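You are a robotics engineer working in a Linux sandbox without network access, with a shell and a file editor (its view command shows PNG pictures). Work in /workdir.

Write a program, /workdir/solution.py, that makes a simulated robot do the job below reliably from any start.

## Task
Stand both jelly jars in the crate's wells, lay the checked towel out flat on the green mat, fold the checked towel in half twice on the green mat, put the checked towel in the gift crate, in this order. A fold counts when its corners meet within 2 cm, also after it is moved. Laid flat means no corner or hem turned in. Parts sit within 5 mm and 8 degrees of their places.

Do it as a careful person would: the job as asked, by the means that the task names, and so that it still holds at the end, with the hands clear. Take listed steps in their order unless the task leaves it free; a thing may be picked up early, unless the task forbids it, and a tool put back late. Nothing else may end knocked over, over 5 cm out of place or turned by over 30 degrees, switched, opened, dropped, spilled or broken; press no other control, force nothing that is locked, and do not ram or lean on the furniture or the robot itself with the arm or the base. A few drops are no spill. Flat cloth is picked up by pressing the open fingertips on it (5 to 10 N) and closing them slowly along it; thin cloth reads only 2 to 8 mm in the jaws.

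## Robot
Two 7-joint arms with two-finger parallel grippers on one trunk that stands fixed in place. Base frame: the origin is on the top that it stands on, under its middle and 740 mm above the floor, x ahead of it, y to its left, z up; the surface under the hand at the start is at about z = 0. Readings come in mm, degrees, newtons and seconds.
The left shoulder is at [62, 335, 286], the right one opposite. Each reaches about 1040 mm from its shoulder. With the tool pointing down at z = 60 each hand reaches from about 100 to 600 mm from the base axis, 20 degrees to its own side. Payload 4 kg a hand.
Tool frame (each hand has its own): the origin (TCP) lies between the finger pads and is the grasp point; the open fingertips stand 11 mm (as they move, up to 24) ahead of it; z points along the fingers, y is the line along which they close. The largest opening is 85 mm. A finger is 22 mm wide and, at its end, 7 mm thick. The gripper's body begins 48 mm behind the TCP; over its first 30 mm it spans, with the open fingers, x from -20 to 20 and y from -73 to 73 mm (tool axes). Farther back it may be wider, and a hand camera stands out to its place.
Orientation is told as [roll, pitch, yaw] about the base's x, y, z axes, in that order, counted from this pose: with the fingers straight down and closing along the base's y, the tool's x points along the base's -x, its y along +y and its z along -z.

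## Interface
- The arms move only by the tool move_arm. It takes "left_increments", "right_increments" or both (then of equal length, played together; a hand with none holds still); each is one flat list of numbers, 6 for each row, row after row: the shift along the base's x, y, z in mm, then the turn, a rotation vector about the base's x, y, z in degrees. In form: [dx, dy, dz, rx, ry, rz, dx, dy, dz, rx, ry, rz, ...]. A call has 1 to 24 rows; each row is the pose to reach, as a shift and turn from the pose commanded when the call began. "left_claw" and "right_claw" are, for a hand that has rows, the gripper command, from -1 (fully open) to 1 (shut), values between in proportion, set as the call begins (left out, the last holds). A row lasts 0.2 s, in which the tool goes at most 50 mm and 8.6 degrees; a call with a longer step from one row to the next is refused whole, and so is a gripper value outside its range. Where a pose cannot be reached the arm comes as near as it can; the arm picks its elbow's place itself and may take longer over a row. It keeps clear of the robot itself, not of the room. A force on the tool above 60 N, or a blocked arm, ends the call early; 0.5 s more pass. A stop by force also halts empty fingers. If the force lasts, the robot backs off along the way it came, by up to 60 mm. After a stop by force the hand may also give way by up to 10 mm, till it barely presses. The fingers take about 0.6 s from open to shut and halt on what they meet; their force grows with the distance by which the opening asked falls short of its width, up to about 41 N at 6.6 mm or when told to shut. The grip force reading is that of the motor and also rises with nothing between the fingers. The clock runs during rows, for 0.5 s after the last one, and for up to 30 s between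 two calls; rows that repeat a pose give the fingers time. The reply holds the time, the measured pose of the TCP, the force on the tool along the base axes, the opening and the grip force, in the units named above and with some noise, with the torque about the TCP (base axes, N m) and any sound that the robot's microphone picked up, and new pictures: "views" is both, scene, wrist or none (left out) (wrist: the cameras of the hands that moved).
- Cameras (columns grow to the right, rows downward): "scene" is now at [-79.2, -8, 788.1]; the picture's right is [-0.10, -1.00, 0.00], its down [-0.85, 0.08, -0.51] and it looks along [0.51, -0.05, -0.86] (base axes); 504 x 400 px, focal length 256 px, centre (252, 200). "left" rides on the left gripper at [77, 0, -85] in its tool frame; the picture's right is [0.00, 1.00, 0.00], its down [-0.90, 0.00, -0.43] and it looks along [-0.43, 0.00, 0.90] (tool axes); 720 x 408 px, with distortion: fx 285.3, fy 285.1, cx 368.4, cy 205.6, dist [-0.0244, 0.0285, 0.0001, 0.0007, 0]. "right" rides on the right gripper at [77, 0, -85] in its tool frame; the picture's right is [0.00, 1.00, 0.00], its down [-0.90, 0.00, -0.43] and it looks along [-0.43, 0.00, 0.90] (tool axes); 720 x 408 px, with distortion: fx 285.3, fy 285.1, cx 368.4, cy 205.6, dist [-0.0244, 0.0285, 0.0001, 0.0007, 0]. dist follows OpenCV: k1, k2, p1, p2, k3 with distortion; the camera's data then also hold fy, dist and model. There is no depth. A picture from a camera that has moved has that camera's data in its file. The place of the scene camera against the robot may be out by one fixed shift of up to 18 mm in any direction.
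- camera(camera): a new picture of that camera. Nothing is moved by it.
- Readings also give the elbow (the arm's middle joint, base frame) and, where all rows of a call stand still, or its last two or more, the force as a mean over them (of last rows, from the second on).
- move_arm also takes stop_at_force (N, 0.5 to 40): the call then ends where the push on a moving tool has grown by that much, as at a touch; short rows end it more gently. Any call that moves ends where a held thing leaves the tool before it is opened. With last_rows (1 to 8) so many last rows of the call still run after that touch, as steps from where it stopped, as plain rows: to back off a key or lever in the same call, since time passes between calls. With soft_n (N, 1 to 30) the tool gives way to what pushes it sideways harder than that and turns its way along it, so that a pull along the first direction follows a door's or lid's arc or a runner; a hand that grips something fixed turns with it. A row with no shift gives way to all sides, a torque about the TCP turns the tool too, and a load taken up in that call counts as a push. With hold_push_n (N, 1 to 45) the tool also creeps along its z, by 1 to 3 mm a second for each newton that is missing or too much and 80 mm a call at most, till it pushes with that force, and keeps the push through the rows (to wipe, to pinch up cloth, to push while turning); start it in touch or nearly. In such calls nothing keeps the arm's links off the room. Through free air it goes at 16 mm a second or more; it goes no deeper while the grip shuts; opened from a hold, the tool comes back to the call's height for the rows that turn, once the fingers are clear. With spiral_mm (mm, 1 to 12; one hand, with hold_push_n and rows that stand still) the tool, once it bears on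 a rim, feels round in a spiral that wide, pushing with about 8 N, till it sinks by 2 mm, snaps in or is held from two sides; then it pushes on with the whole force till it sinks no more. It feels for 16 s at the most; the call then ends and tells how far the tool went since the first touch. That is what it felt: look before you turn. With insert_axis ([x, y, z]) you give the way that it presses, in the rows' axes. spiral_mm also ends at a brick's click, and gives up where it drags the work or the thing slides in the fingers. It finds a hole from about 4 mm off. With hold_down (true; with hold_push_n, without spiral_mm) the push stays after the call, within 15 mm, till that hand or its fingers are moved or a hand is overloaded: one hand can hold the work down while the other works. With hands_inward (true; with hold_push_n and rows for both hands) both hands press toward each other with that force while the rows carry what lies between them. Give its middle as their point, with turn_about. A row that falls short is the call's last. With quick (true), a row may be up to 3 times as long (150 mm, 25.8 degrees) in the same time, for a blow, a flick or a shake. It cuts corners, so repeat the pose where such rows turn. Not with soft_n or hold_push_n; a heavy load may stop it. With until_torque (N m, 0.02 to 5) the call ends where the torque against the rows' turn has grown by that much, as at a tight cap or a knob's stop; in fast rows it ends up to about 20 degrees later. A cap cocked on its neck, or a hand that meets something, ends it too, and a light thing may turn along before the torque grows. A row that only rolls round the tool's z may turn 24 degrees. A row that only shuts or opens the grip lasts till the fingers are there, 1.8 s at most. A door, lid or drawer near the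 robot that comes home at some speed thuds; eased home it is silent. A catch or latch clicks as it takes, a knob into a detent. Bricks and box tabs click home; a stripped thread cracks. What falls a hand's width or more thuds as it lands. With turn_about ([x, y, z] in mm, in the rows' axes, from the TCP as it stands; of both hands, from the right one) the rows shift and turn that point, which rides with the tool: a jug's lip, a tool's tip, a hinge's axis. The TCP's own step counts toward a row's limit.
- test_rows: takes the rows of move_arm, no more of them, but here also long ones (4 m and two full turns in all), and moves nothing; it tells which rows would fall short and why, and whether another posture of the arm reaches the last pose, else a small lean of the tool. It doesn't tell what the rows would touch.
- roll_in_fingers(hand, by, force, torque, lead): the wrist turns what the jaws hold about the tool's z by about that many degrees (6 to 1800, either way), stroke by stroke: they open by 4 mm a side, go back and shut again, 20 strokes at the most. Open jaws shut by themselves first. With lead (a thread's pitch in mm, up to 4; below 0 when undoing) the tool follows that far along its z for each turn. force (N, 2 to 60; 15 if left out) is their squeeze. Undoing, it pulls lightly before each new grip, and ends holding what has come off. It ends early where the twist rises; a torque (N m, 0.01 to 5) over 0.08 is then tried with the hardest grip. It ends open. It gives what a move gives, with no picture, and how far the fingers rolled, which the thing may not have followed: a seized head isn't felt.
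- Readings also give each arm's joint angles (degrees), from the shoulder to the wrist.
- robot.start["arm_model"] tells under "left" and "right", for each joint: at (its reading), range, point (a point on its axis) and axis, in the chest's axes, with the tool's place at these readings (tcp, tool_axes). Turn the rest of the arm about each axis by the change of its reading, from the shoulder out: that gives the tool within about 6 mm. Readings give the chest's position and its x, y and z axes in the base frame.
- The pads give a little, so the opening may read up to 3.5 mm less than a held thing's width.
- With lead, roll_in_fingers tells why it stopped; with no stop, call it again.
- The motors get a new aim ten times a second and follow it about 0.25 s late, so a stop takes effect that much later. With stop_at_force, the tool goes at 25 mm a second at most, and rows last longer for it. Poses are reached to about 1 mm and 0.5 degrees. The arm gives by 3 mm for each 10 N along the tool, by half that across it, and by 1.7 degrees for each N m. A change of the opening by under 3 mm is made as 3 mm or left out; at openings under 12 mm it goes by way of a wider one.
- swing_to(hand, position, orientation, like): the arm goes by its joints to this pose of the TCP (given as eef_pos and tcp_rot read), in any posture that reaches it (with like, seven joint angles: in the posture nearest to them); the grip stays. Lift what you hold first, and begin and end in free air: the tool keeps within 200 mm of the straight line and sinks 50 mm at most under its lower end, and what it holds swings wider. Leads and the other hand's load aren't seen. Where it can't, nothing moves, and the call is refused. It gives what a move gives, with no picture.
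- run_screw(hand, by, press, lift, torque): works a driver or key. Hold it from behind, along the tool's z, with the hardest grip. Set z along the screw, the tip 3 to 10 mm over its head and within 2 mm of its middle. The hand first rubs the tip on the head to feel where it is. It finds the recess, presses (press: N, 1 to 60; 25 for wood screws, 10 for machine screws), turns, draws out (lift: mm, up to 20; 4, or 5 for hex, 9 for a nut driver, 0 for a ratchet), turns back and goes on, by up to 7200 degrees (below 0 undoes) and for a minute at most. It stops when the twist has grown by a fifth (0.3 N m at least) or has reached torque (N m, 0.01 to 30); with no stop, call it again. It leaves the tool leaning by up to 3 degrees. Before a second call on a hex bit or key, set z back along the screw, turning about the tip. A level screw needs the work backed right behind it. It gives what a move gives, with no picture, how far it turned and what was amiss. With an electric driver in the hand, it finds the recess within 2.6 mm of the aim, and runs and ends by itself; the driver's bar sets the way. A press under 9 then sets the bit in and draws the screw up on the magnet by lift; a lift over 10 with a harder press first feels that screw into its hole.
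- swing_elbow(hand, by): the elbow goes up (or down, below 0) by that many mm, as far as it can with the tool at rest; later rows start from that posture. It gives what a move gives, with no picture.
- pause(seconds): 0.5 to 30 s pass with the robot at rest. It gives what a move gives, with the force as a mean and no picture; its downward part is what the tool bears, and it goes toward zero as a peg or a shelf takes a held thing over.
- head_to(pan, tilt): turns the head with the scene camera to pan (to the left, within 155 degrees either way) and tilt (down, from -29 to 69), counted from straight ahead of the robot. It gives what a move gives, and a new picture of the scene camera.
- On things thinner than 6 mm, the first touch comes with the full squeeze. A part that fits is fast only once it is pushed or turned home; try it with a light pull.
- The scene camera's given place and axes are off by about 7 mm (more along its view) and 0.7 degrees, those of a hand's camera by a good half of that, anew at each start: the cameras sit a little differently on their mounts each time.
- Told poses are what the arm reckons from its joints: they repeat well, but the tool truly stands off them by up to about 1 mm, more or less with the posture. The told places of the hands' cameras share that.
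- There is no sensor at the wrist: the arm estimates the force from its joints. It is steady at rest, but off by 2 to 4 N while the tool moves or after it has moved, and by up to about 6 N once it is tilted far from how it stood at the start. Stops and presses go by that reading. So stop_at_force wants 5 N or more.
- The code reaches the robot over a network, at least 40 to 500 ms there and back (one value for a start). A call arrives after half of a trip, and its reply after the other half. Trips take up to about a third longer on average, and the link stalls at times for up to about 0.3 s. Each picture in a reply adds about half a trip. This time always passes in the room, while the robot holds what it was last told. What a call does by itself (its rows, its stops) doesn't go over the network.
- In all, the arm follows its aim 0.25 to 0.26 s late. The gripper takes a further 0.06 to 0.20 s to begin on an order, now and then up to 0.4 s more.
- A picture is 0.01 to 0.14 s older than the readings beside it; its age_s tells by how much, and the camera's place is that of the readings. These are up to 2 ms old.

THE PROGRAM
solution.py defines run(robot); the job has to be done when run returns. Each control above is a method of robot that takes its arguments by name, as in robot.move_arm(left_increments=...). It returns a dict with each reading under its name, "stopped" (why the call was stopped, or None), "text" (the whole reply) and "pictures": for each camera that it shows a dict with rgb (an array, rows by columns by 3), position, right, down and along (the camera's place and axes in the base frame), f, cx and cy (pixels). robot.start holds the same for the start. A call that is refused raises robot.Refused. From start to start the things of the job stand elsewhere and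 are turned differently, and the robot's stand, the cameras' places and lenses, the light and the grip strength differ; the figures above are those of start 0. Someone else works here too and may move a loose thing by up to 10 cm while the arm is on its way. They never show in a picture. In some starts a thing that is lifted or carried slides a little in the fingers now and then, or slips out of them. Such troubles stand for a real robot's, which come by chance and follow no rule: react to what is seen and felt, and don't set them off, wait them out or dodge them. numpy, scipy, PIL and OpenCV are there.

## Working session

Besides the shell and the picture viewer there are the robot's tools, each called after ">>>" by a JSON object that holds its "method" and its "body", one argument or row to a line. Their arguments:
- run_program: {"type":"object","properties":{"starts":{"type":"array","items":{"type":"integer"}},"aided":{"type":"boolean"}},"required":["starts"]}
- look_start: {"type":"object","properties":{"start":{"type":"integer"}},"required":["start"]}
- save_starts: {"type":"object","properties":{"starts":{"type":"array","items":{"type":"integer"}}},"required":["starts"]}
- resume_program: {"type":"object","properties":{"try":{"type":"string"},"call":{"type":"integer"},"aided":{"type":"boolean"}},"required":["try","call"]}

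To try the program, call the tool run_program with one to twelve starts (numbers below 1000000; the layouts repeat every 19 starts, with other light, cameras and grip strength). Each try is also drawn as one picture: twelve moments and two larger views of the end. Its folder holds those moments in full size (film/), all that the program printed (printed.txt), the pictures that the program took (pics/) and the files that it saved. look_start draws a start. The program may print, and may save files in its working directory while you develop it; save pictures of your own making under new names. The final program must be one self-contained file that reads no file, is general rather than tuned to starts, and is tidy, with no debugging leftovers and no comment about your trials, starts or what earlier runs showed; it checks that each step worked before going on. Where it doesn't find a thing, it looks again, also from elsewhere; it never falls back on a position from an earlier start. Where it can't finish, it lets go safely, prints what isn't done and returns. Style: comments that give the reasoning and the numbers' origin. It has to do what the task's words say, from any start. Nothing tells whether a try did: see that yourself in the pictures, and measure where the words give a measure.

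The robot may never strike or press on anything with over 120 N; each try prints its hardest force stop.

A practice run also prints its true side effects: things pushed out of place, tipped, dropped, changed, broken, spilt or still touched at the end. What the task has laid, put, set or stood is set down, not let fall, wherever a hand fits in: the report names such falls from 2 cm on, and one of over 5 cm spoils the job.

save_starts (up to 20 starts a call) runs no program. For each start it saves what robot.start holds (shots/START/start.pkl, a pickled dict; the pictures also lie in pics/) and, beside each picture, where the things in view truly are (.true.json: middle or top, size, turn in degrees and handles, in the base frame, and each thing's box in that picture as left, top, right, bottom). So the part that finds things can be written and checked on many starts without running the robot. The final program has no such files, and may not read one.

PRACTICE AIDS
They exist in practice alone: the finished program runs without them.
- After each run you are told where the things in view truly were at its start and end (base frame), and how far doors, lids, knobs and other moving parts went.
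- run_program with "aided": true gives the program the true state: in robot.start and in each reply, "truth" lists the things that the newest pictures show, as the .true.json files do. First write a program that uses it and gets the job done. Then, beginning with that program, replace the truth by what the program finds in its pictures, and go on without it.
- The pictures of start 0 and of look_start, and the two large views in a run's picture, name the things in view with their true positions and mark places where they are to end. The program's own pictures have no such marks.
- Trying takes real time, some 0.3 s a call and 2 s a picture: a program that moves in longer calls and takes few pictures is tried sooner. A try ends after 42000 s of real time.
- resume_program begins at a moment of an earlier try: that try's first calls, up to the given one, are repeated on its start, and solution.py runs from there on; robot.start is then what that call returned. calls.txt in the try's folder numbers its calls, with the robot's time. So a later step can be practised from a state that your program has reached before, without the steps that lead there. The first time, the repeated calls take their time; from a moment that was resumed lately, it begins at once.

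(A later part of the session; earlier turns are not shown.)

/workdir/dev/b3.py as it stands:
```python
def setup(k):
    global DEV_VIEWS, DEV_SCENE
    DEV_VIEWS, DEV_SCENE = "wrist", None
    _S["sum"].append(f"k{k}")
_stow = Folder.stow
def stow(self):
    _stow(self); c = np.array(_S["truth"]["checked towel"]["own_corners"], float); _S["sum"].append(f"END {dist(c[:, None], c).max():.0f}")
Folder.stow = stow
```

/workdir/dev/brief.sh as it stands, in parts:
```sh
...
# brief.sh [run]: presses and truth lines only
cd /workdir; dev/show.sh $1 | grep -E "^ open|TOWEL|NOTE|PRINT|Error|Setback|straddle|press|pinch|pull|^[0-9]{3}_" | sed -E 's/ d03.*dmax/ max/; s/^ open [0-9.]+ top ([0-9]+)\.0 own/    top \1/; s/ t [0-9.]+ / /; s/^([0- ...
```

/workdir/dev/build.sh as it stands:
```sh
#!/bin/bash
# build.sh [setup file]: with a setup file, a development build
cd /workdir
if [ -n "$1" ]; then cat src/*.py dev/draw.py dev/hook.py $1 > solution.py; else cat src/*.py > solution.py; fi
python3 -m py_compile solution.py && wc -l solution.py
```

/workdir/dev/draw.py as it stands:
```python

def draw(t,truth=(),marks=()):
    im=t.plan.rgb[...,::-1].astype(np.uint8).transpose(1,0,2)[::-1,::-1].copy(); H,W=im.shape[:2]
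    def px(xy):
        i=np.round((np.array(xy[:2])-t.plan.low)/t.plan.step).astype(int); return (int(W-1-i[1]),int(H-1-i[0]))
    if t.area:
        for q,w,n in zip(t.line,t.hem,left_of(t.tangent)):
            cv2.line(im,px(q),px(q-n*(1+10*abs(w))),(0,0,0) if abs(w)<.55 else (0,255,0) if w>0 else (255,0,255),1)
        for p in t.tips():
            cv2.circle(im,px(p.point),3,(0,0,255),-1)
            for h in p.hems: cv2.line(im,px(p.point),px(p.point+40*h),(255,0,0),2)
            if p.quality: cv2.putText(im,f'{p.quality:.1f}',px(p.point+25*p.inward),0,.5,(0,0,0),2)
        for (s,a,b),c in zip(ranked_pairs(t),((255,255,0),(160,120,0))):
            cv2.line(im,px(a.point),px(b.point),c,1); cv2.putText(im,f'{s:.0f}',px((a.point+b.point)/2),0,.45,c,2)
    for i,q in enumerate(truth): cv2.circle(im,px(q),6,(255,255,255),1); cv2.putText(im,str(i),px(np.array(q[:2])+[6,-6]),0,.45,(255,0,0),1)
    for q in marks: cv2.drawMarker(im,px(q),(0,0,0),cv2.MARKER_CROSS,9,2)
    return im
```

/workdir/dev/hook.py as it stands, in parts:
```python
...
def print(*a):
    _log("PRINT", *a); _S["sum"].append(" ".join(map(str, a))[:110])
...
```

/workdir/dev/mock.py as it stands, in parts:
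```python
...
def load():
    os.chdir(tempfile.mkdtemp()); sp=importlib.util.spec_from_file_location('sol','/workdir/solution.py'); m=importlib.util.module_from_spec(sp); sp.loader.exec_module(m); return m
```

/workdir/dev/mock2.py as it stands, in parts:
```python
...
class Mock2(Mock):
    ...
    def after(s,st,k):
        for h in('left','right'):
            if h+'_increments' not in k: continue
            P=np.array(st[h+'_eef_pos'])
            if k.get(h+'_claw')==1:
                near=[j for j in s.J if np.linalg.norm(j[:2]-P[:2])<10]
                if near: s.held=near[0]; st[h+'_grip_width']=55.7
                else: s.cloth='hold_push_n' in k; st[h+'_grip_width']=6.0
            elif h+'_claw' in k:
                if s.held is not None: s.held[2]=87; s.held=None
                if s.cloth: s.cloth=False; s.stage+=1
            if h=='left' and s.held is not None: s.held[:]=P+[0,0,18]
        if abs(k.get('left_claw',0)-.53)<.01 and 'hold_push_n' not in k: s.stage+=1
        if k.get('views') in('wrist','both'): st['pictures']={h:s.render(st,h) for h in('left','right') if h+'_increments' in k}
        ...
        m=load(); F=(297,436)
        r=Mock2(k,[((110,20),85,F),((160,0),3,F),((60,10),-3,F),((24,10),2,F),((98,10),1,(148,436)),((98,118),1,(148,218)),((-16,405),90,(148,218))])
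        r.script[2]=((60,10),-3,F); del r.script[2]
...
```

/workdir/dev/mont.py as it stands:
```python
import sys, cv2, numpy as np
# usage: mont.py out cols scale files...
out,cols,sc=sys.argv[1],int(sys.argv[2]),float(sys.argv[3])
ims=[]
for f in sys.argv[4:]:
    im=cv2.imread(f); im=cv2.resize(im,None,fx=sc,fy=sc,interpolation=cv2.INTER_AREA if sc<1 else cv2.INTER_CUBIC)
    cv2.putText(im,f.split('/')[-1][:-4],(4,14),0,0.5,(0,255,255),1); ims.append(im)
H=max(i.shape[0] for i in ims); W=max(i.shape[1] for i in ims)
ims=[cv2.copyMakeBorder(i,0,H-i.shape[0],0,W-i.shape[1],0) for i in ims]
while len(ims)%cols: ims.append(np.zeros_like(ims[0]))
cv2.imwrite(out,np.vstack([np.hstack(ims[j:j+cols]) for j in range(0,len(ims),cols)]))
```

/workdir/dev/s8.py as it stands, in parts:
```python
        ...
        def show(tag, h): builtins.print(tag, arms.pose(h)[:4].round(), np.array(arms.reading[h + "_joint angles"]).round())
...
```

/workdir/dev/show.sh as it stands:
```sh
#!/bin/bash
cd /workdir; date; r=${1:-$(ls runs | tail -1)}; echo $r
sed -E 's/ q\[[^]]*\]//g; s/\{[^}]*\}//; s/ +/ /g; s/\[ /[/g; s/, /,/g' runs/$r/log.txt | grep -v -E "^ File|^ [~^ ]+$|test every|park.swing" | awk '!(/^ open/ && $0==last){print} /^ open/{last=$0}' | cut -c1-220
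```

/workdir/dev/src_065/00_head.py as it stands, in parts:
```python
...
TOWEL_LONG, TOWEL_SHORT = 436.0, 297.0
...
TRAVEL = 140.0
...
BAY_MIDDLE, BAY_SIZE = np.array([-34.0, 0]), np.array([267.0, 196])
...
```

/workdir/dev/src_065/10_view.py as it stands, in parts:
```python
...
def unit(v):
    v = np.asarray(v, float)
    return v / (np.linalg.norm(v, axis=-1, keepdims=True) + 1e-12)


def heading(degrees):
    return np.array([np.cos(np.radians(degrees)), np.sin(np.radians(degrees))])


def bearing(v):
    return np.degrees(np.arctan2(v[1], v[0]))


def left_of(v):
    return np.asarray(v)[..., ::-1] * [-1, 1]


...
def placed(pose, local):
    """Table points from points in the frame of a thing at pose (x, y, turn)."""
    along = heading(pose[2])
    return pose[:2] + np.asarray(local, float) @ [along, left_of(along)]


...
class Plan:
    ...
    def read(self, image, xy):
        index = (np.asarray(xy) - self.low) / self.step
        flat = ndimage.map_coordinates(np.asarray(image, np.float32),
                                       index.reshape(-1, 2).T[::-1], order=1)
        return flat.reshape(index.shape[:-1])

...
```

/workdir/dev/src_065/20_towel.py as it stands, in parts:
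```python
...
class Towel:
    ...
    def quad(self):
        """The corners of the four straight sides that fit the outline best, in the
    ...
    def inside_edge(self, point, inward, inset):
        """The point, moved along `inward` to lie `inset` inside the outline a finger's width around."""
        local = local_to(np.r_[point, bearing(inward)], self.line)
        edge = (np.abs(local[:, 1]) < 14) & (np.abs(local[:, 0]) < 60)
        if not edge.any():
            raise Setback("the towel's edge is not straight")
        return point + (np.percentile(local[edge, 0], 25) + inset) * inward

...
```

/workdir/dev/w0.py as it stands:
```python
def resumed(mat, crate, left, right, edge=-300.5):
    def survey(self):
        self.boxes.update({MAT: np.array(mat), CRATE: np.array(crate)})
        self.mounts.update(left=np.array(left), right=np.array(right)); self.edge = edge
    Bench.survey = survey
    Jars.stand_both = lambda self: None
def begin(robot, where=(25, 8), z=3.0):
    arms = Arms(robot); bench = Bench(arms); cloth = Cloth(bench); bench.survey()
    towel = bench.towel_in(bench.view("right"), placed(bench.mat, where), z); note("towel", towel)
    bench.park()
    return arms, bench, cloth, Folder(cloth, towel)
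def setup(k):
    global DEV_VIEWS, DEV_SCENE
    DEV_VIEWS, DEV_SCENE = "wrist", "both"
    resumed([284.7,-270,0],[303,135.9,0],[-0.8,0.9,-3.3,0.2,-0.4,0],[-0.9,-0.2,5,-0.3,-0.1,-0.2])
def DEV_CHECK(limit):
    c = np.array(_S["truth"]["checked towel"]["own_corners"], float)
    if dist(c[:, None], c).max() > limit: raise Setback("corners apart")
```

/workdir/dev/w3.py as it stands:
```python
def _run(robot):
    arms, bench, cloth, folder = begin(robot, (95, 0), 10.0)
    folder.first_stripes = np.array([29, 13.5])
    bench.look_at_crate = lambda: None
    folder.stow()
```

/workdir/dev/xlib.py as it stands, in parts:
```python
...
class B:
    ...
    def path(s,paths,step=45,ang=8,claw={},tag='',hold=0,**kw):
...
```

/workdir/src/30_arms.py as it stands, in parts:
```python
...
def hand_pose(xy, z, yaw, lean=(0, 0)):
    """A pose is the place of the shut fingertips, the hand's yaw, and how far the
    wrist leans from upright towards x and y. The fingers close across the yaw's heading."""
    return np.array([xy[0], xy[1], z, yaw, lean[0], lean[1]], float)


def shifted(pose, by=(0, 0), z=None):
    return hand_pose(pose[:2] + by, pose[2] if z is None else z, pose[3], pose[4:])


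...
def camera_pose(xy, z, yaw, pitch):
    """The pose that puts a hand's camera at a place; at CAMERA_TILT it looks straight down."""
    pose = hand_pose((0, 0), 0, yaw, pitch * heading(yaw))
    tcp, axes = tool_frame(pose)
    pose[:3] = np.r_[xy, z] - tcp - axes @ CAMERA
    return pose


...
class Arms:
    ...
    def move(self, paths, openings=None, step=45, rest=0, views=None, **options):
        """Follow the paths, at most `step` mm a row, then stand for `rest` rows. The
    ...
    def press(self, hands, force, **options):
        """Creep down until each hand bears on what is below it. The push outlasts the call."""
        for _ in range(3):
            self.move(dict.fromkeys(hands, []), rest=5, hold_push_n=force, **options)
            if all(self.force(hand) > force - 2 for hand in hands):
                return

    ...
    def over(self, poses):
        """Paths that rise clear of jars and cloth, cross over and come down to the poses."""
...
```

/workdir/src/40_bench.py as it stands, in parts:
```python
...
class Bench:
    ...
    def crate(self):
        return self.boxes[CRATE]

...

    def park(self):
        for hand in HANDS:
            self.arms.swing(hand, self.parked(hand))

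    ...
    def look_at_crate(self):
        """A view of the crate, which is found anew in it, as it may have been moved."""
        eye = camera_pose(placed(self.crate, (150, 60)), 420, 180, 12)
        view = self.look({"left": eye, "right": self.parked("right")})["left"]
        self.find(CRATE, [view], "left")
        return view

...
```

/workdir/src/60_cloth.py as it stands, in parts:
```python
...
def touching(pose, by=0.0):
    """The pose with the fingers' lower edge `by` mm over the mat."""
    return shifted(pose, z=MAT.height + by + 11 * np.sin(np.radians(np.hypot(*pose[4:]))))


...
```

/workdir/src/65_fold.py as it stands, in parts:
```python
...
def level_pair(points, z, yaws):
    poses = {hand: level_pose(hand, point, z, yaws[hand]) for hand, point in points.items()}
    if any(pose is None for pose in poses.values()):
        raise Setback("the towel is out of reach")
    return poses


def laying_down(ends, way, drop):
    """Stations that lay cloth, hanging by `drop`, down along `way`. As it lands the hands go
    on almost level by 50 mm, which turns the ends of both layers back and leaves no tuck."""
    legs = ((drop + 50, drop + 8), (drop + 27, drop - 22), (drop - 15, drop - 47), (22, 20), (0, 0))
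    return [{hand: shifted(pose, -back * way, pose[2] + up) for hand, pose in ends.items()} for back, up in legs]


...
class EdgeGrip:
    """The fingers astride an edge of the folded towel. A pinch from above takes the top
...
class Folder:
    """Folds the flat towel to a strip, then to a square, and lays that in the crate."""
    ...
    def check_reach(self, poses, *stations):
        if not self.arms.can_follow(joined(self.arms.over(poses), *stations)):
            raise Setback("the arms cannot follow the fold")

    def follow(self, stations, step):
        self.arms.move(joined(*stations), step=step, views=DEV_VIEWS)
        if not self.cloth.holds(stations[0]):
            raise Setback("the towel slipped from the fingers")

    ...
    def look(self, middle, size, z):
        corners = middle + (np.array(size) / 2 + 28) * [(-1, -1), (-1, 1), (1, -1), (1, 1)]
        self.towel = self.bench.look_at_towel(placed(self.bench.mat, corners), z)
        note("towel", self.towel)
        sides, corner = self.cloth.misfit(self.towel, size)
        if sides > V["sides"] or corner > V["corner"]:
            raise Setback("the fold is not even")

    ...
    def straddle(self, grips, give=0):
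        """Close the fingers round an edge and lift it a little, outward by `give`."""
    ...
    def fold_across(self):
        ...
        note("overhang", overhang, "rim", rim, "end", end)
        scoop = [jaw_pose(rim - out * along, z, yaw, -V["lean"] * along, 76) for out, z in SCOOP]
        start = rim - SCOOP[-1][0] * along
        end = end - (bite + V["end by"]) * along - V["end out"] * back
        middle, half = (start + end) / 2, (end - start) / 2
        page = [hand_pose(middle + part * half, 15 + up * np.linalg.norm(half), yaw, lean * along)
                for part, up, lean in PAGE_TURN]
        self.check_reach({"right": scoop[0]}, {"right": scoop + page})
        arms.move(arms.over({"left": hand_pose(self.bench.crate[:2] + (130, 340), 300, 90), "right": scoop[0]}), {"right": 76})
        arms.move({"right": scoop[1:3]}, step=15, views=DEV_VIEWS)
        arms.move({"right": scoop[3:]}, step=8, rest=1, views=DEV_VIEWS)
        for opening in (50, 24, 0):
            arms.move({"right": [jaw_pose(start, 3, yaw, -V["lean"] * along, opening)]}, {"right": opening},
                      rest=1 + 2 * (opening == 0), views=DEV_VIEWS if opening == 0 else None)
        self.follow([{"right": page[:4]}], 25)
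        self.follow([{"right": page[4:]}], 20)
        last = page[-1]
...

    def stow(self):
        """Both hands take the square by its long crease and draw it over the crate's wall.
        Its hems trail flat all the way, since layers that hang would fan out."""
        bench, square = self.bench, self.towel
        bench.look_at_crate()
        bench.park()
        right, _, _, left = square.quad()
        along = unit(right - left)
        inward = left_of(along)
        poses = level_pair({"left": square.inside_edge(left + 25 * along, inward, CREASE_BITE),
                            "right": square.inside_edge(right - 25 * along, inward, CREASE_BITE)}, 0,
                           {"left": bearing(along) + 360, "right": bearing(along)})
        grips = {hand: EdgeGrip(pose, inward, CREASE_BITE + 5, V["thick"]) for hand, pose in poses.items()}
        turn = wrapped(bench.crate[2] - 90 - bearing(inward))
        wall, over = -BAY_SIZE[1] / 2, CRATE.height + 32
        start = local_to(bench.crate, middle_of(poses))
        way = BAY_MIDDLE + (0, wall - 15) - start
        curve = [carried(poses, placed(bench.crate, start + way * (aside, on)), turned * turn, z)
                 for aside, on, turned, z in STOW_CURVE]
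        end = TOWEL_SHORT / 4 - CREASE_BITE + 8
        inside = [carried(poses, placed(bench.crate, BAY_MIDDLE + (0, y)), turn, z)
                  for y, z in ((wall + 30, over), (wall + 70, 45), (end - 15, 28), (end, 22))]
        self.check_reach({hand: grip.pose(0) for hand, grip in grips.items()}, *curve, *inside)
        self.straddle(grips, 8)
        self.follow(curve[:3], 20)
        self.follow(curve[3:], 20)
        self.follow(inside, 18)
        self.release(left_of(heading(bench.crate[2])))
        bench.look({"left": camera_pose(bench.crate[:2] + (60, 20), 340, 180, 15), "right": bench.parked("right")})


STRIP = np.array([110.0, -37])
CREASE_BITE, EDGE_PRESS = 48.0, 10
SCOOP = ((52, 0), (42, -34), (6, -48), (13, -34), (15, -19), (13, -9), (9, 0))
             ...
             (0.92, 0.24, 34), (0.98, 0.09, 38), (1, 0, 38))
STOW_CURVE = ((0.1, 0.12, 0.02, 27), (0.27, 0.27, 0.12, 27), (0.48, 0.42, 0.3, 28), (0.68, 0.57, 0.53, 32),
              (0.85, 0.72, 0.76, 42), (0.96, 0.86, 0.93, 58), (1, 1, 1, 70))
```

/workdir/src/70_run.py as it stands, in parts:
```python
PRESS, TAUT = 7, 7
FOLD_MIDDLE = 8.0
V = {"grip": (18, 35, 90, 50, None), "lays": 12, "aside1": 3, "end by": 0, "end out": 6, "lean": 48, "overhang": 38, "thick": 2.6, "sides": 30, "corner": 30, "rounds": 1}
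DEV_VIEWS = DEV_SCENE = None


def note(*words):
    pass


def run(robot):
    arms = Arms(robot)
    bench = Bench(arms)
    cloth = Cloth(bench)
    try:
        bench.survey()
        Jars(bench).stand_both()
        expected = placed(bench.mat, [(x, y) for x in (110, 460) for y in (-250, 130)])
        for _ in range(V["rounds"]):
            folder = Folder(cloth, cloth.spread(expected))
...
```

```bash
cd /workdir && cat > dev/w4.py <<'EOF'
def stow(self, inset=13, opening=40, force=9):
    bench, arms, square = self.bench, self.arms, self.towel
    near_right, far_right, far_left, near_left = square.quad()
    inward = left_of(unit(far_right - near_right))
    point = square.inside_edge((near_right + far_right) / 2, inward, inset)
    pose = level_pair({"right": point}, 0, {"right": bearing(inward) - 180})["right"]
    arms.move(arms.over({"right": shifted(pose, z=60), "left": hand_pose(bench.crate[:2] + (130, 340), 300, 90)}), {"right": opening})
    arms.move({"right": [touching(pose, 10)]}, step=35)
    arms.press(["right"], force)
    arms.move({"right": []}, {"right": 0}, rest=4, hold_push_n=force, views="wrist")
    self.follow([{"right": shifted(arms.pose("right"), 5 * inward, 30)}], 15)
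    drop = TOWEL_LONG / 2 - inset
    self.follow([{"right": shifted(pose, 90 * inward, 150)}], 25)
    self.follow([{"right": shifted(pose, 160 * inward, drop + 60)}], 25)
    back = -heading(bench.crate[2])
    end = {"right": hand_pose(placed(bench.crate, BAY_MIDDLE + (-drop / 2 - 3, 0)), 22, bench.crate[2] - 180)}
    start, *down = laying_down(end, back, drop - 22)
    self.follow([{"right": shifted(start["right"], z=drop + 60)}], 25)
    arms.reading = arms.robot.pause(seconds=1)
    arms.move({"left": [camera_pose(bench.crate[:2] + (150, 260), 230, 230, 60)]}, views="wrist") if 0 else None
    self.follow([start] + down[:2], 20)
    self.follow(down[2:], 20)
    arms.move({"right": []}, {"right": opening}, rest=2)
    arms.move({"right": [shifted(arms.pose("right"), z=200)]}, step=25, views="wrist")
Folder.stow = stow
EOF
dev/build.sh "dev/w0.py dev/w3.py dev/w4.py"
```

```text
1764 solution.py
```

>>> {"method": "resume_program", "body": {
  "try": "068_start7",
  "call": 93,
  "aided": true
}}

```text
start 7: the program ran to its end; ended at 278 s after 14 calls; force stops 0; side effects: none; picture: runs/070_start7/film.png
truly, at the start (base frame, mm): cactus jelly jar middle [473.0, 343.0, 41.0], turned 130.0 degrees; cactus jelly jar middle [281.0, 343.0, 41.0], turned -121.0 degrees; checked towel middle [612.0, -312.0, 19.0], its own corners [[735.0, -411.0, 16.0], [636.0, -414.0, 5.0], [522.0, -248.0, 1.0], [665.0, -242.0, 24.0]], 22% lying open; green mat top [285.0, -270.0, 2.0], turned 90.0 degrees; gift crate top [269.0, 135.0, 5.0], turned 90.0 degrees; gift crate middle [303.0, 135.0, 20.0], turned 90.0 degrees
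truly, at the end (base frame, mm): cactus jelly jar middle [473.0, 343.0, 41.0], turned 130.0 degrees; cactus jelly jar middle [281.0, 343.0, 41.0], turned -121.0 degrees; checked towel middle [292.0, 127.0, 21.0], its own corners [[379.0, 102.0, 9.0], [278.0, 38.0, 31.0], [401.0, 38.0, 37.0], [359.0, 121.0, 35.0]], 22% lying open; green mat top [285.0, -270.0, 2.0], turned 90.0 degrees; gift crate top [269.0, 135.0, 5.0], turned 90.0 degrees; gift crate middle [303.0, 135.0, 20.0], turned 90.0 degrees; press lid middle [348.0, 515.0, 21.0], turned 90.0 degrees; press lever middle [190.0, 480.0, 25.0], turned 180.0 degrees; press base middle [310.0, 730.0, 14.0], turned 90.0 degrees
0.24 | sim 278s wall 311s
```

```bash
cd /workdir && dev/show.sh | cut -c1-170 | sed -E 's/ d03.*dmax/ max/'; r=$(ls runs | tail -1); python3 dev/mont.py view/m.png 3 0.62 $(ls runs/$r/p*_right.png | tail -9)
```

```text
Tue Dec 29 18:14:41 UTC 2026
070_start7
TOWEL 0 area 0.24 open 0.27 top 20.0 own [[441,-170,4],[444,-173,8],[436,-170,8],[433,-178,11]] max 13
2 stow t 248.7 l:[432.8 476.2 299.9 90.1 -0.1 0.1] F[-0.6,0.2,0.5] w85.2 r:[378.5 -374.5 60.6 -89.1 -0.3 -0. ] F[-0.8,1.6,1.8] w39.6 
3 stow t 249.6 r:[378.8 -373.7 11.7 -89.2 0.1 0.4] F[-1.0,0.7,1.9] w39.6 
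4 stow.press t 251.4 r:[379.9 -373. 8.5 -89.2 -0. 0.4] F[-1.1,2.3,10.3] w40.1 [0.07,0.03]
5 stow t 257.8 r:[379.4 -373.5 7.1 -89.5 -0. 0.4] F[-1.4,1.9,9.2] w3.1 [-0.14,-0.05]
 open 0.25 top 39.0 own [[444,-177,3],[447,-180,7],[437,-176,7],[434,-186,9]] max 15
6 stow t 259.3 r:[378.7 -368.9 27.4 -89.5 -0.1 0.4] F[0.3,1.9,-0.1] w1.7 
 open 0.25 top 42.0 own [[444,-177,3],[447,-179,7],[437,-176,7],[434,-185,9]] max 14
7 stow t 261.3 r:[377.5 -282.1 150.3 -89. 0.3 -0.3] F[-0.2,0.6,-1.4] w1.7 
 open 0.16 top 153.0 own [[444,-177,3],[447,-179,7],[437,-176,7],[434,-186,8]] max 15
8 stow t 263.9 r:[377. -214.3 264. -89.5 0. -0.1] F[0.3,0.6,0.4] w1.7 
 open 0.1 top 266.0 own [[415,-224,34],[373,-189,3],[386,-128,3],[406,-167,76]] max 105
9 stow t 267.6 r:[396.3 135.6 264.8 -179.7 0.2 0.2] F[-0.1,-0.6,0.0] w1.9 
 open 0.15 top 267.0 own [[432,67,43],[304,2,13],[417,4,17],[462,107,79]] max 201
10 <module>.stow t 269.3 
11 stow t 271.4 r:[332. 136.4 158.5 -180. 0.1 -0.2] F[-0.6,2.0,0.5] w1.9 
 open 0.2 top 161.0 own [[434,83,42],[287,38,31],[430,-6,48],[486,135,27]] max 221
12 stow t 274.5 r:[162.8 136.8 22.6 -180.1 -0.1 -0.2] F[0.8,0.9,4.3] w1.9 
 open 0.21 top 53.0 own [[378,101,9],[278,38,31],[401,38,38],[357,120,34]] max 123
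13 stow t 276.1 r:[162.7 135.7 21.6 -180.1 -0.1 -0.2] F[0.1,1.3,2.8] w40.1 
14 stow t 278.2 r:[163.2 135.3 201.1 -180.1 0. 0.1] F[0.0,0.4,0.7] w40.1 
 open 0.22 top 54.0 own [[379,102,9],[278,38,31],[401,38,37],[359,121,35]] max 123
```

View /workdir/view/m.png

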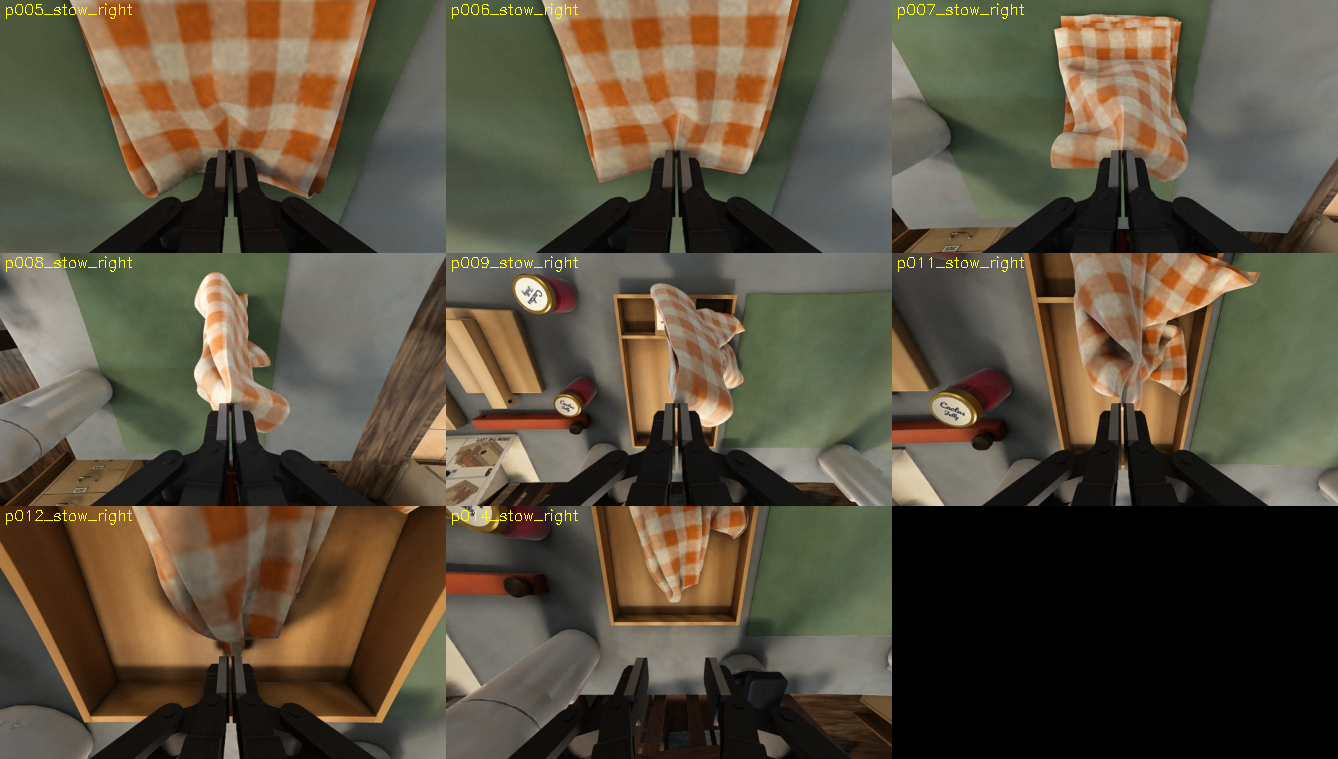

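```bash
cd /workdir && cat > dev/w4.py <<'EOF'
def stow(self, bite=46, thick=3.0):
    bench, arms, square = self.bench, self.arms, self.towel
    near_right, far_right, far_left, near_left = square.quad()
    inward = left_of(unit(far_right - near_right))
    point = square.inside_edge((near_right + far_right) / 2, inward, bite)
    pose = level_pair({"right": point}, 0, {"right": bearing(inward) - 90})["right"]
    arms.move(arms.over({"left": hand_pose(bench.crate[:2] + (130, 340), 300, 90)}))
    self.straddle({"right": EdgeGrip(pose, inward, bite + 6, thick)})
    drop = TOWEL_LONG / 2 - bite
    self.follow([{"right": shifted(pose, 60 * inward, 120)}], 20)
    self.follow([{"right": shifted(pose, 150 * inward, drop + 5)}, {"right": shifted(pose, 160 * inward, drop + 75)}], 20)
    back = -heading(bench.crate[2])
    end = {"right": hand_pose(placed(bench.crate, BAY_MIDDLE + (bite - TOWEL_LONG / 4 - 5, 0)), 22, bench.crate[2] - 90)}
    start, *down = laying_down(end, back, drop)
    self.follow([{"right": shifted(start["right"], z=drop + 75)}], 22)
    arms.reading = arms.robot.pause(seconds=1)
    self.follow([start] + down[:2], 16)
    self.follow(down[2:], 16)
    arms.move({"right": [shifted(arms.pose("right"), 12 * back)]}, {"right": 40}, rest=2)
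    arms.move({"right": [shifted(arms.pose("right"), z=200)]}, step=25, views="wrist")
Folder.stow = stow
EOF
dev/build.sh "dev/w0.py dev/w3.py dev/w4.py"
cat > dev/res.sh <<'EOF'
#!/bin/bash
cd /workdir; dev/show.sh | grep -v -E "^[0-9]+ [a-zA-Z_.]*(look|park)" | cut -c1-170 | sed -E 's/ d03.*dmax/ max/; s/^ open [0-9.]+ top ([0-9]+)\.0 own/    top \1/; s/ t [0-9.]+ / /'; r=$(ls runs | tail -1); python3 dev/mont.py view/m.png 3 0.6 $(ls runs/$r/p*_${1:-right}.png | tail -${2:-9})
EOF
chmod +x dev/res.sh
```

```text
1760 solution.py
```

>>> {"method": "resume_program", "body": {
  "try": "068_start7",
  "call": 93,
  "aided": true
}}

```text
start 7: the program ran to its end; ended at 281 s after 18 calls; force stops 0; side effects: none; picture: runs/071_start7/film.png
truly, at the start (base frame, mm): cactus jelly jar middle [473.0, 343.0, 41.0], turned 130.0 degrees; cactus jelly jar middle [281.0, 343.0, 41.0], turned -121.0 degrees; checked towel middle [612.0, -312.0, 19.0], its own corners [[735.0, -411.0, 16.0], [636.0, -414.0, 5.0], [522.0, -248.0, 1.0], [665.0, -242.0, 24.0]], 22% lying open; green mat top [285.0, -270.0, 2.0], turned 90.0 degrees; gift crate top [269.0, 135.0, 5.0], turned 90.0 degrees; gift crate middle [303.0, 135.0, 20.0], turned 90.0 degrees
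truly, at the end (base frame, mm): cactus jelly jar middle [473.0, 343.0, 41.0], turned 130.0 degrees; cactus jelly jar middle [281.0, 343.0, 41.0], turned -121.0 degrees; checked towel middle [272.0, 138.0, 10.0], its own corners [[377.0, 76.0, 6.0], [378.0, 73.0, 8.0], [380.0, 79.0, 9.0], [367.0, 84.0, 11.0]], 25% lying open; green mat top [285.0, -270.0, 2.0], turned 90.0 degrees; gift crate top [269.0, 135.0, 5.0], turned 90.0 degrees; gift crate middle [303.0, 135.0, 20.0], turned 90.0 degrees; press lid middle [348.0, 515.0, 21.0], turned 90.0 degrees; press lever middle [190.0, 480.0, 25.0], turned 180.0 degrees; press base middle [310.0, 730.0, 14.0], turned 90.0 degrees
0.24 | sim 281s wall 428s
```

```bash
cd /workdir && dev/res.sh
```

```text
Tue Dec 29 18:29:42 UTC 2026
071_start7
TOWEL 0 area 0.24 open 0.27 top 20.0 own [[441,-170,4],[444,-173,8],[436,-170,8],[433,-178,11]] max 13
2 stow l:[432.6 476.6 300.1 90.1 -0.1 0.1] F[0.3,-0.5,-0.2] w85.2 
3 stow.straddle r:[377.9 -366.6 70.3 0.9 0.2 -3. ] F[-0.9,1.6,1.6] w52.3 
4 stow.straddle r:[379.1 -367.1 8.8 0.8 -0.2 -2.9] F[0.9,2.9,1.2] w52.3 
5 straddle.press r:[379.4 -366.7 1.2 0.8 -0.2 -3. ] F[-0.6,0.9,8.1] w52.8 [0.0,0.11]
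6 stow.straddle r:[379.1 -361. 3. 0.5 -0.1 -3.7] F[1.0,-0.7,11.7] w39.1 [0.09,0.19]
7 stow.straddle r:[379.3 -356.1 4. 0.5 -0.2 -4.6] F[2.6,-3.5,11.7] w28.3 [0.34,-0.14]
8 stow.straddle r:[378.1 -348.1 5. 0.9 0.2 -7.8] F[1.1,-3.2,10.2] w14.9 [0.24,-0.16]
9 stow.straddle r:[377.8 -341.6 5.4 0.6 0.2 -7.6] F[2.1,-4.2,10.0] w7.7 [0.07,-0.03]
    top 38 [[441,-170,4],[444,-173,8],[436,-170,8],[433,-178,10]] max 13
10 stow.straddle r:[376.2 -339.7 24.1 0.8 0.4 -7.7] F[-0.1,0.8,0.5] w4.8 
    top 51 [[441,-170,3],[444,-173,7],[436,-169,7],[433,-178,9]] max 13
11 stow r:[377.5 -280.2 120.2 0.9 -0.1 -0. ] F[-0.4,0.4,-0.7] w4.8 
    top 147 [[441,-170,3],[445,-174,7],[436,-171,7],[433,-179,9]] max 13
12 stow r:[375.8 -180.6 247. 0.8 0. -0.1] F[-0.3,1.7,0.3] w4.8 
    top 273 [[425,-197,43],[442,-185,67],[430,-159,67],[430,-159,82]] max 55
13 stow r:[423.7 136.3 246.9 -90.1 -0.1 0.3] F[-0.5,0.1,-0.7] w4.3 
    top 273 [[414,79,43],[426,71,67],[452,80,68],[452,79,84]] max 56
14 <module>.stow 
15 stow r:[357.4 136. 146.7 -90. 0.2 -0.4] F[1.4,0.6,1.6] w4.3 
    top 173 [[397,75,9],[420,80,39],[435,78,36],[444,86,40]] max 57
16 stow r:[201.5 136.2 22.5 -90. 0.2 0.2] F[0.7,0.4,2.5] w4.8 
    top 49 [[377,76,6],[379,72,8],[381,79,9],[368,84,11]] max 17
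17 stow r:[189.5 135.9 21.8 -90. -0.1 0.3] F[1.9,0.6,1.1] w40.1 
18 stow r:[189.7 136.6 199.2 -90. -0.1 0.3] F[0.8,1.7,1.3] w40.1 
    top 33 [[377,76,6],[378,73,8],[380,79,9],[367,84,11]] max 16
```

View /workdir/view/m.png

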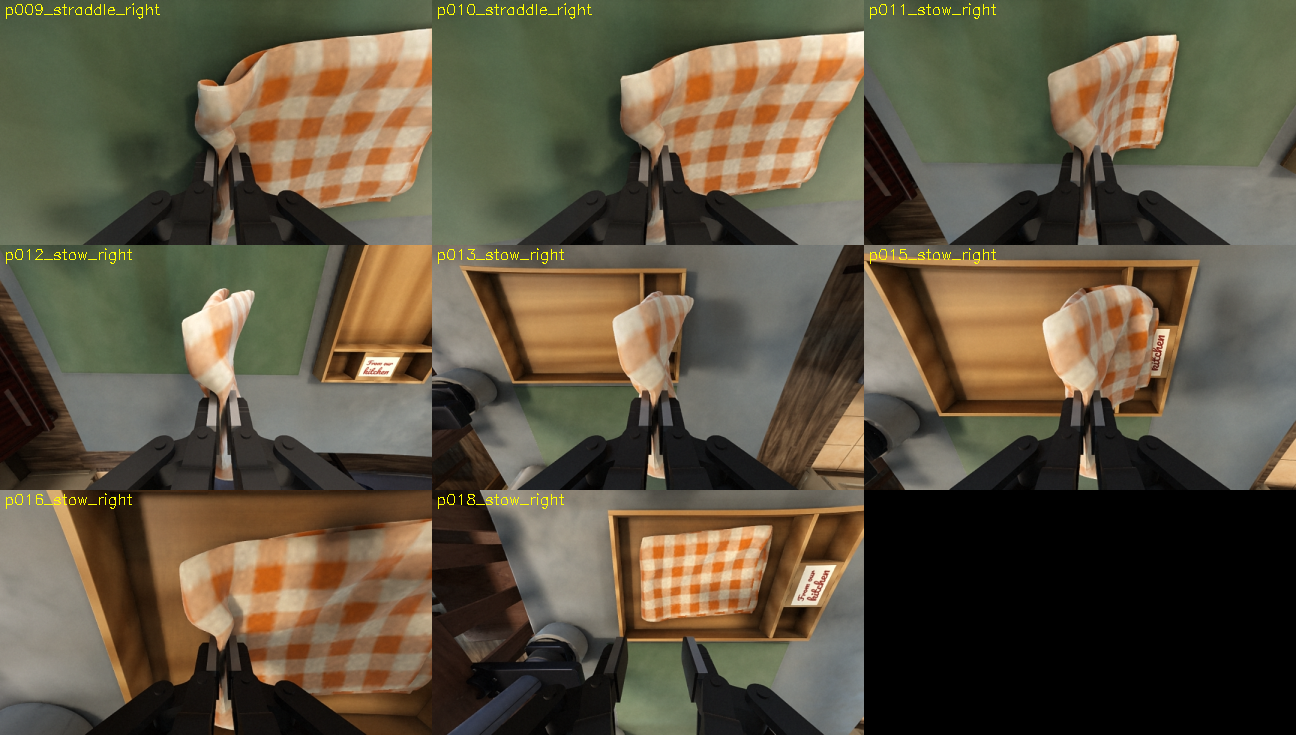

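```bash
cd /workdir && python3 - <<'EOF'
p='src/65_fold.py'; s=open(p).read()
a=s.index("    def stow(self):"); b=s.index("STRIP = np.array")
s=s[:a]+'''    def stow(self):
        """The square is lifted by its last crease, in which all layers lie nested, and laid along the bay."""
        bench, arms, square = self.bench, self.arms, self.towel
        bench.look_at_crate()
        bench.park()
        near, far, _, _ = square.quad()
        inward = left_of(unit(far - near))
        pose = level_pair({"right": square.inside_edge((near + far) / 2, inward, CREASE_BITE)}, 0,
                          {"right": bearing(inward) - 90})["right"]
        grip = EdgeGrip(pose, inward, CREASE_BITE + 6, V["thick"])
        up = [shifted(pose, on * inward, z) for on, z in PEEL]
        down = [hand_pose(placed(bench.crate, (x, 0)), z, bench.crate[2] - 90) for x, z in INTO_BAY]
        arms.move(arms.over({"left": bench.aside()}))
        self.check_reach({"right": grip.pose(0)}, {"right": up + down})
        self.straddle({"right": grip})
        self.follow([{"right": up}], 20)
        self.follow([{"right": down[:2]}], 22)
        arms.move({"right": []}, rest=3)
        self.follow([{"right": down[2:5]}], 16)
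        self.follow([{"right": down[5:]}], 16)
        arms.move({"right": [shifted(arms.pose("right"), -12 * heading(bench.crate[2]))]}, {"right": 40}, rest=2)
        arms.move({"right": [shifted(arms.pose("right"), z=TRAVEL)]}, step=25)
        bench.look({"right": camera_pose(bench.crate[:2] - (20, 30), 300, -90, 20)})
        bench.park()


'''+s[b:]
a=s.index("STOW_CURVE = ")
s=s[:a]+'''PEEL = ((60, 120), (150, 177), (160, 295))
INTO_BAY = ((60, 295), (88, 222), (76, 190), (58, 166), (30, 143), (-95, 40), (-117, 22))
'''
s=s.replace("CREASE_BITE, EDGE_PRESS = 48.0, 10","CREASE_BITE, EDGE_PRESS = 46.0, 10")
s=s.replace('hand_pose(self.bench.crate[:2] + (130, 340), 300, 90)','self.bench.aside()')
open(p,'w').write(s)
p='src/40_bench.py'; s=open(p).read()
s=s.replace('''    def park(self):''','''    def aside(self):
        """A pose of the left hand that leaves the crate to the right one."""
        return hand_pose(self.crate[:2] + (130, 340), 300, 90)

    def park(self):''')
open(p,'w').write(s)
p='src/70_run.py'; s=open(p).read()
s=s.replace('"end out": 6,','"end out": 2,').replace('"thick": 2.6','"thick": 3.0').replace('"end by": 0','"end by": -2')
open(p,'w').write(s)
EOF
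sed -i 's/((98,10),1,(148,436)),((98,118),1,(148,218))/((95,-105),1,(148,410)),((95,-10),1,(148,218))/' dev/mock2.py
dev/build.sh && python3 dev/mock2.py 0 4; dev/build.sh dev/b3.py
```

```text
1627 solution.py
Beginning the towel again: the fold is not even
Not done: the towel is not folded in the crate
/tmp/tmpqji7nkma
Beginning the towel again: the fold is not even
Not done: the towel is not folded in the crate
/tmp/tmpvdtjczdo
1723 solution.py
```

```bash
cd /workdir && cat > /tmp/dbg.py <<'EOF'
import sys; sys.path.insert(0,'/workdir/dev')
from mock2 import *
m=load(); F=(297,436); m.note=lambda *a: print(*[x for x in a if not hasattr(x,'mask')]) if a[0] in('quad','overhang') else None
r=Mock2(0,[((110,20),85,F),((160,0),3,F),((24,10),2,F),((95,-105),1,(148,410)),((95,-10),1,(148,218)),((-16,405),90,(148,218))])
m.run(r)
EOF
dev/build.sh; python3 /tmp/dbg.py; grep -n "def load" -A8 dev/mock.py
```

```text
1627 solution.py
quad [[683.0, -409.0], [751.0, -289.0], [486.0, -206.0], [456.0, -280.0]] sides [137.49586783 276.93075364  80.07825904 260.80213496] lacking [ 2.40349761 85.46353544  1.99471293  2.00539877] area 0.171
quad [[165.0, -329.0], [599.0, -367.0], [625.0, -71.0], [191.0, -34.0]] sides [435.9982879  297.00051793 435.78528931 296.50469258] lacking [3.37239007 3.12985292 2.08793335 2.03718295] area 0.992
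quad [[308.0, -445.0], [605.0, -430.0], [582.0, 5.0], [285.0, -10.0]] sides [296.73233964 435.74049538 296.82575219 435.84600741] lacking [2.57657196 2.7583064  1.71773644 3.26970179] area 0.992
quad [[169.0, -433.0], [465.0, -423.0], [450.0, 13.0], [153.0, 2.0]] sides [296.28860639 435.8211336  296.77930586 435.50561218] lacking [1.96240481 2.78217927 2.21350891 1.56391765] area 0.991
quad [[311.0, -529.0], [457.0, -526.0], [449.0, -121.0], [304.0, -123.0]] sides [145.80417498 405.37525727 145.47995889 405.75077069] lacking [1.62367518 2.19588048 3.03157615 2.50480305] area 0.968
overhang 34.545863777014006 rim [ 382.55607331 -523.28158287] end [ 375.19537507 -121.89493186]
quad [[311.0, -525.0], [455.0, -522.0], [448.0, -121.0], [305.0, -124.0]] sides [144.06849243 400.88493078 143.50565276 400.94426922] lacking [2.85088064 2.80728459 2.27129917 2.72318036] area 1.76
Beginning the towel again: the fold is not even
Not done: the towel is not folded in the crate
31:def load():
32-    os.chdir(tempfile.mkdtemp()); sp=importlib.util.spec_from_file_location('sol','/workdir/solution.py'); m=importlib.util.module_from_spec(sp); sp.loader.exec_module(m); return m
```

```bash
cd /workdir && sed -i "s/else: s.cloth='hold_push_n' in k;/else: s.cloth=True;/" dev/mock2.py && python3 /tmp/dbg.py | tail -2; python3 dev/mock2.py 4; dev/build.sh dev/b3.py
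```

```text
overhang 34.545863777014006 rim [ 382.55607331 -523.28158287] end [ 375.19537507 -121.89493186]
quad [[309.0, -338.0], [454.0, -335.0], [450.0, -122.0], [305.0, -125.0]] sides [144.91347216 213.23154893 144.42162085 213.16863535] lacking [1.9392582  2.55948214 2.07780121 1.8257524 ] area 0.939
/tmp/tmpui6txwcq
1723 solution.py
```

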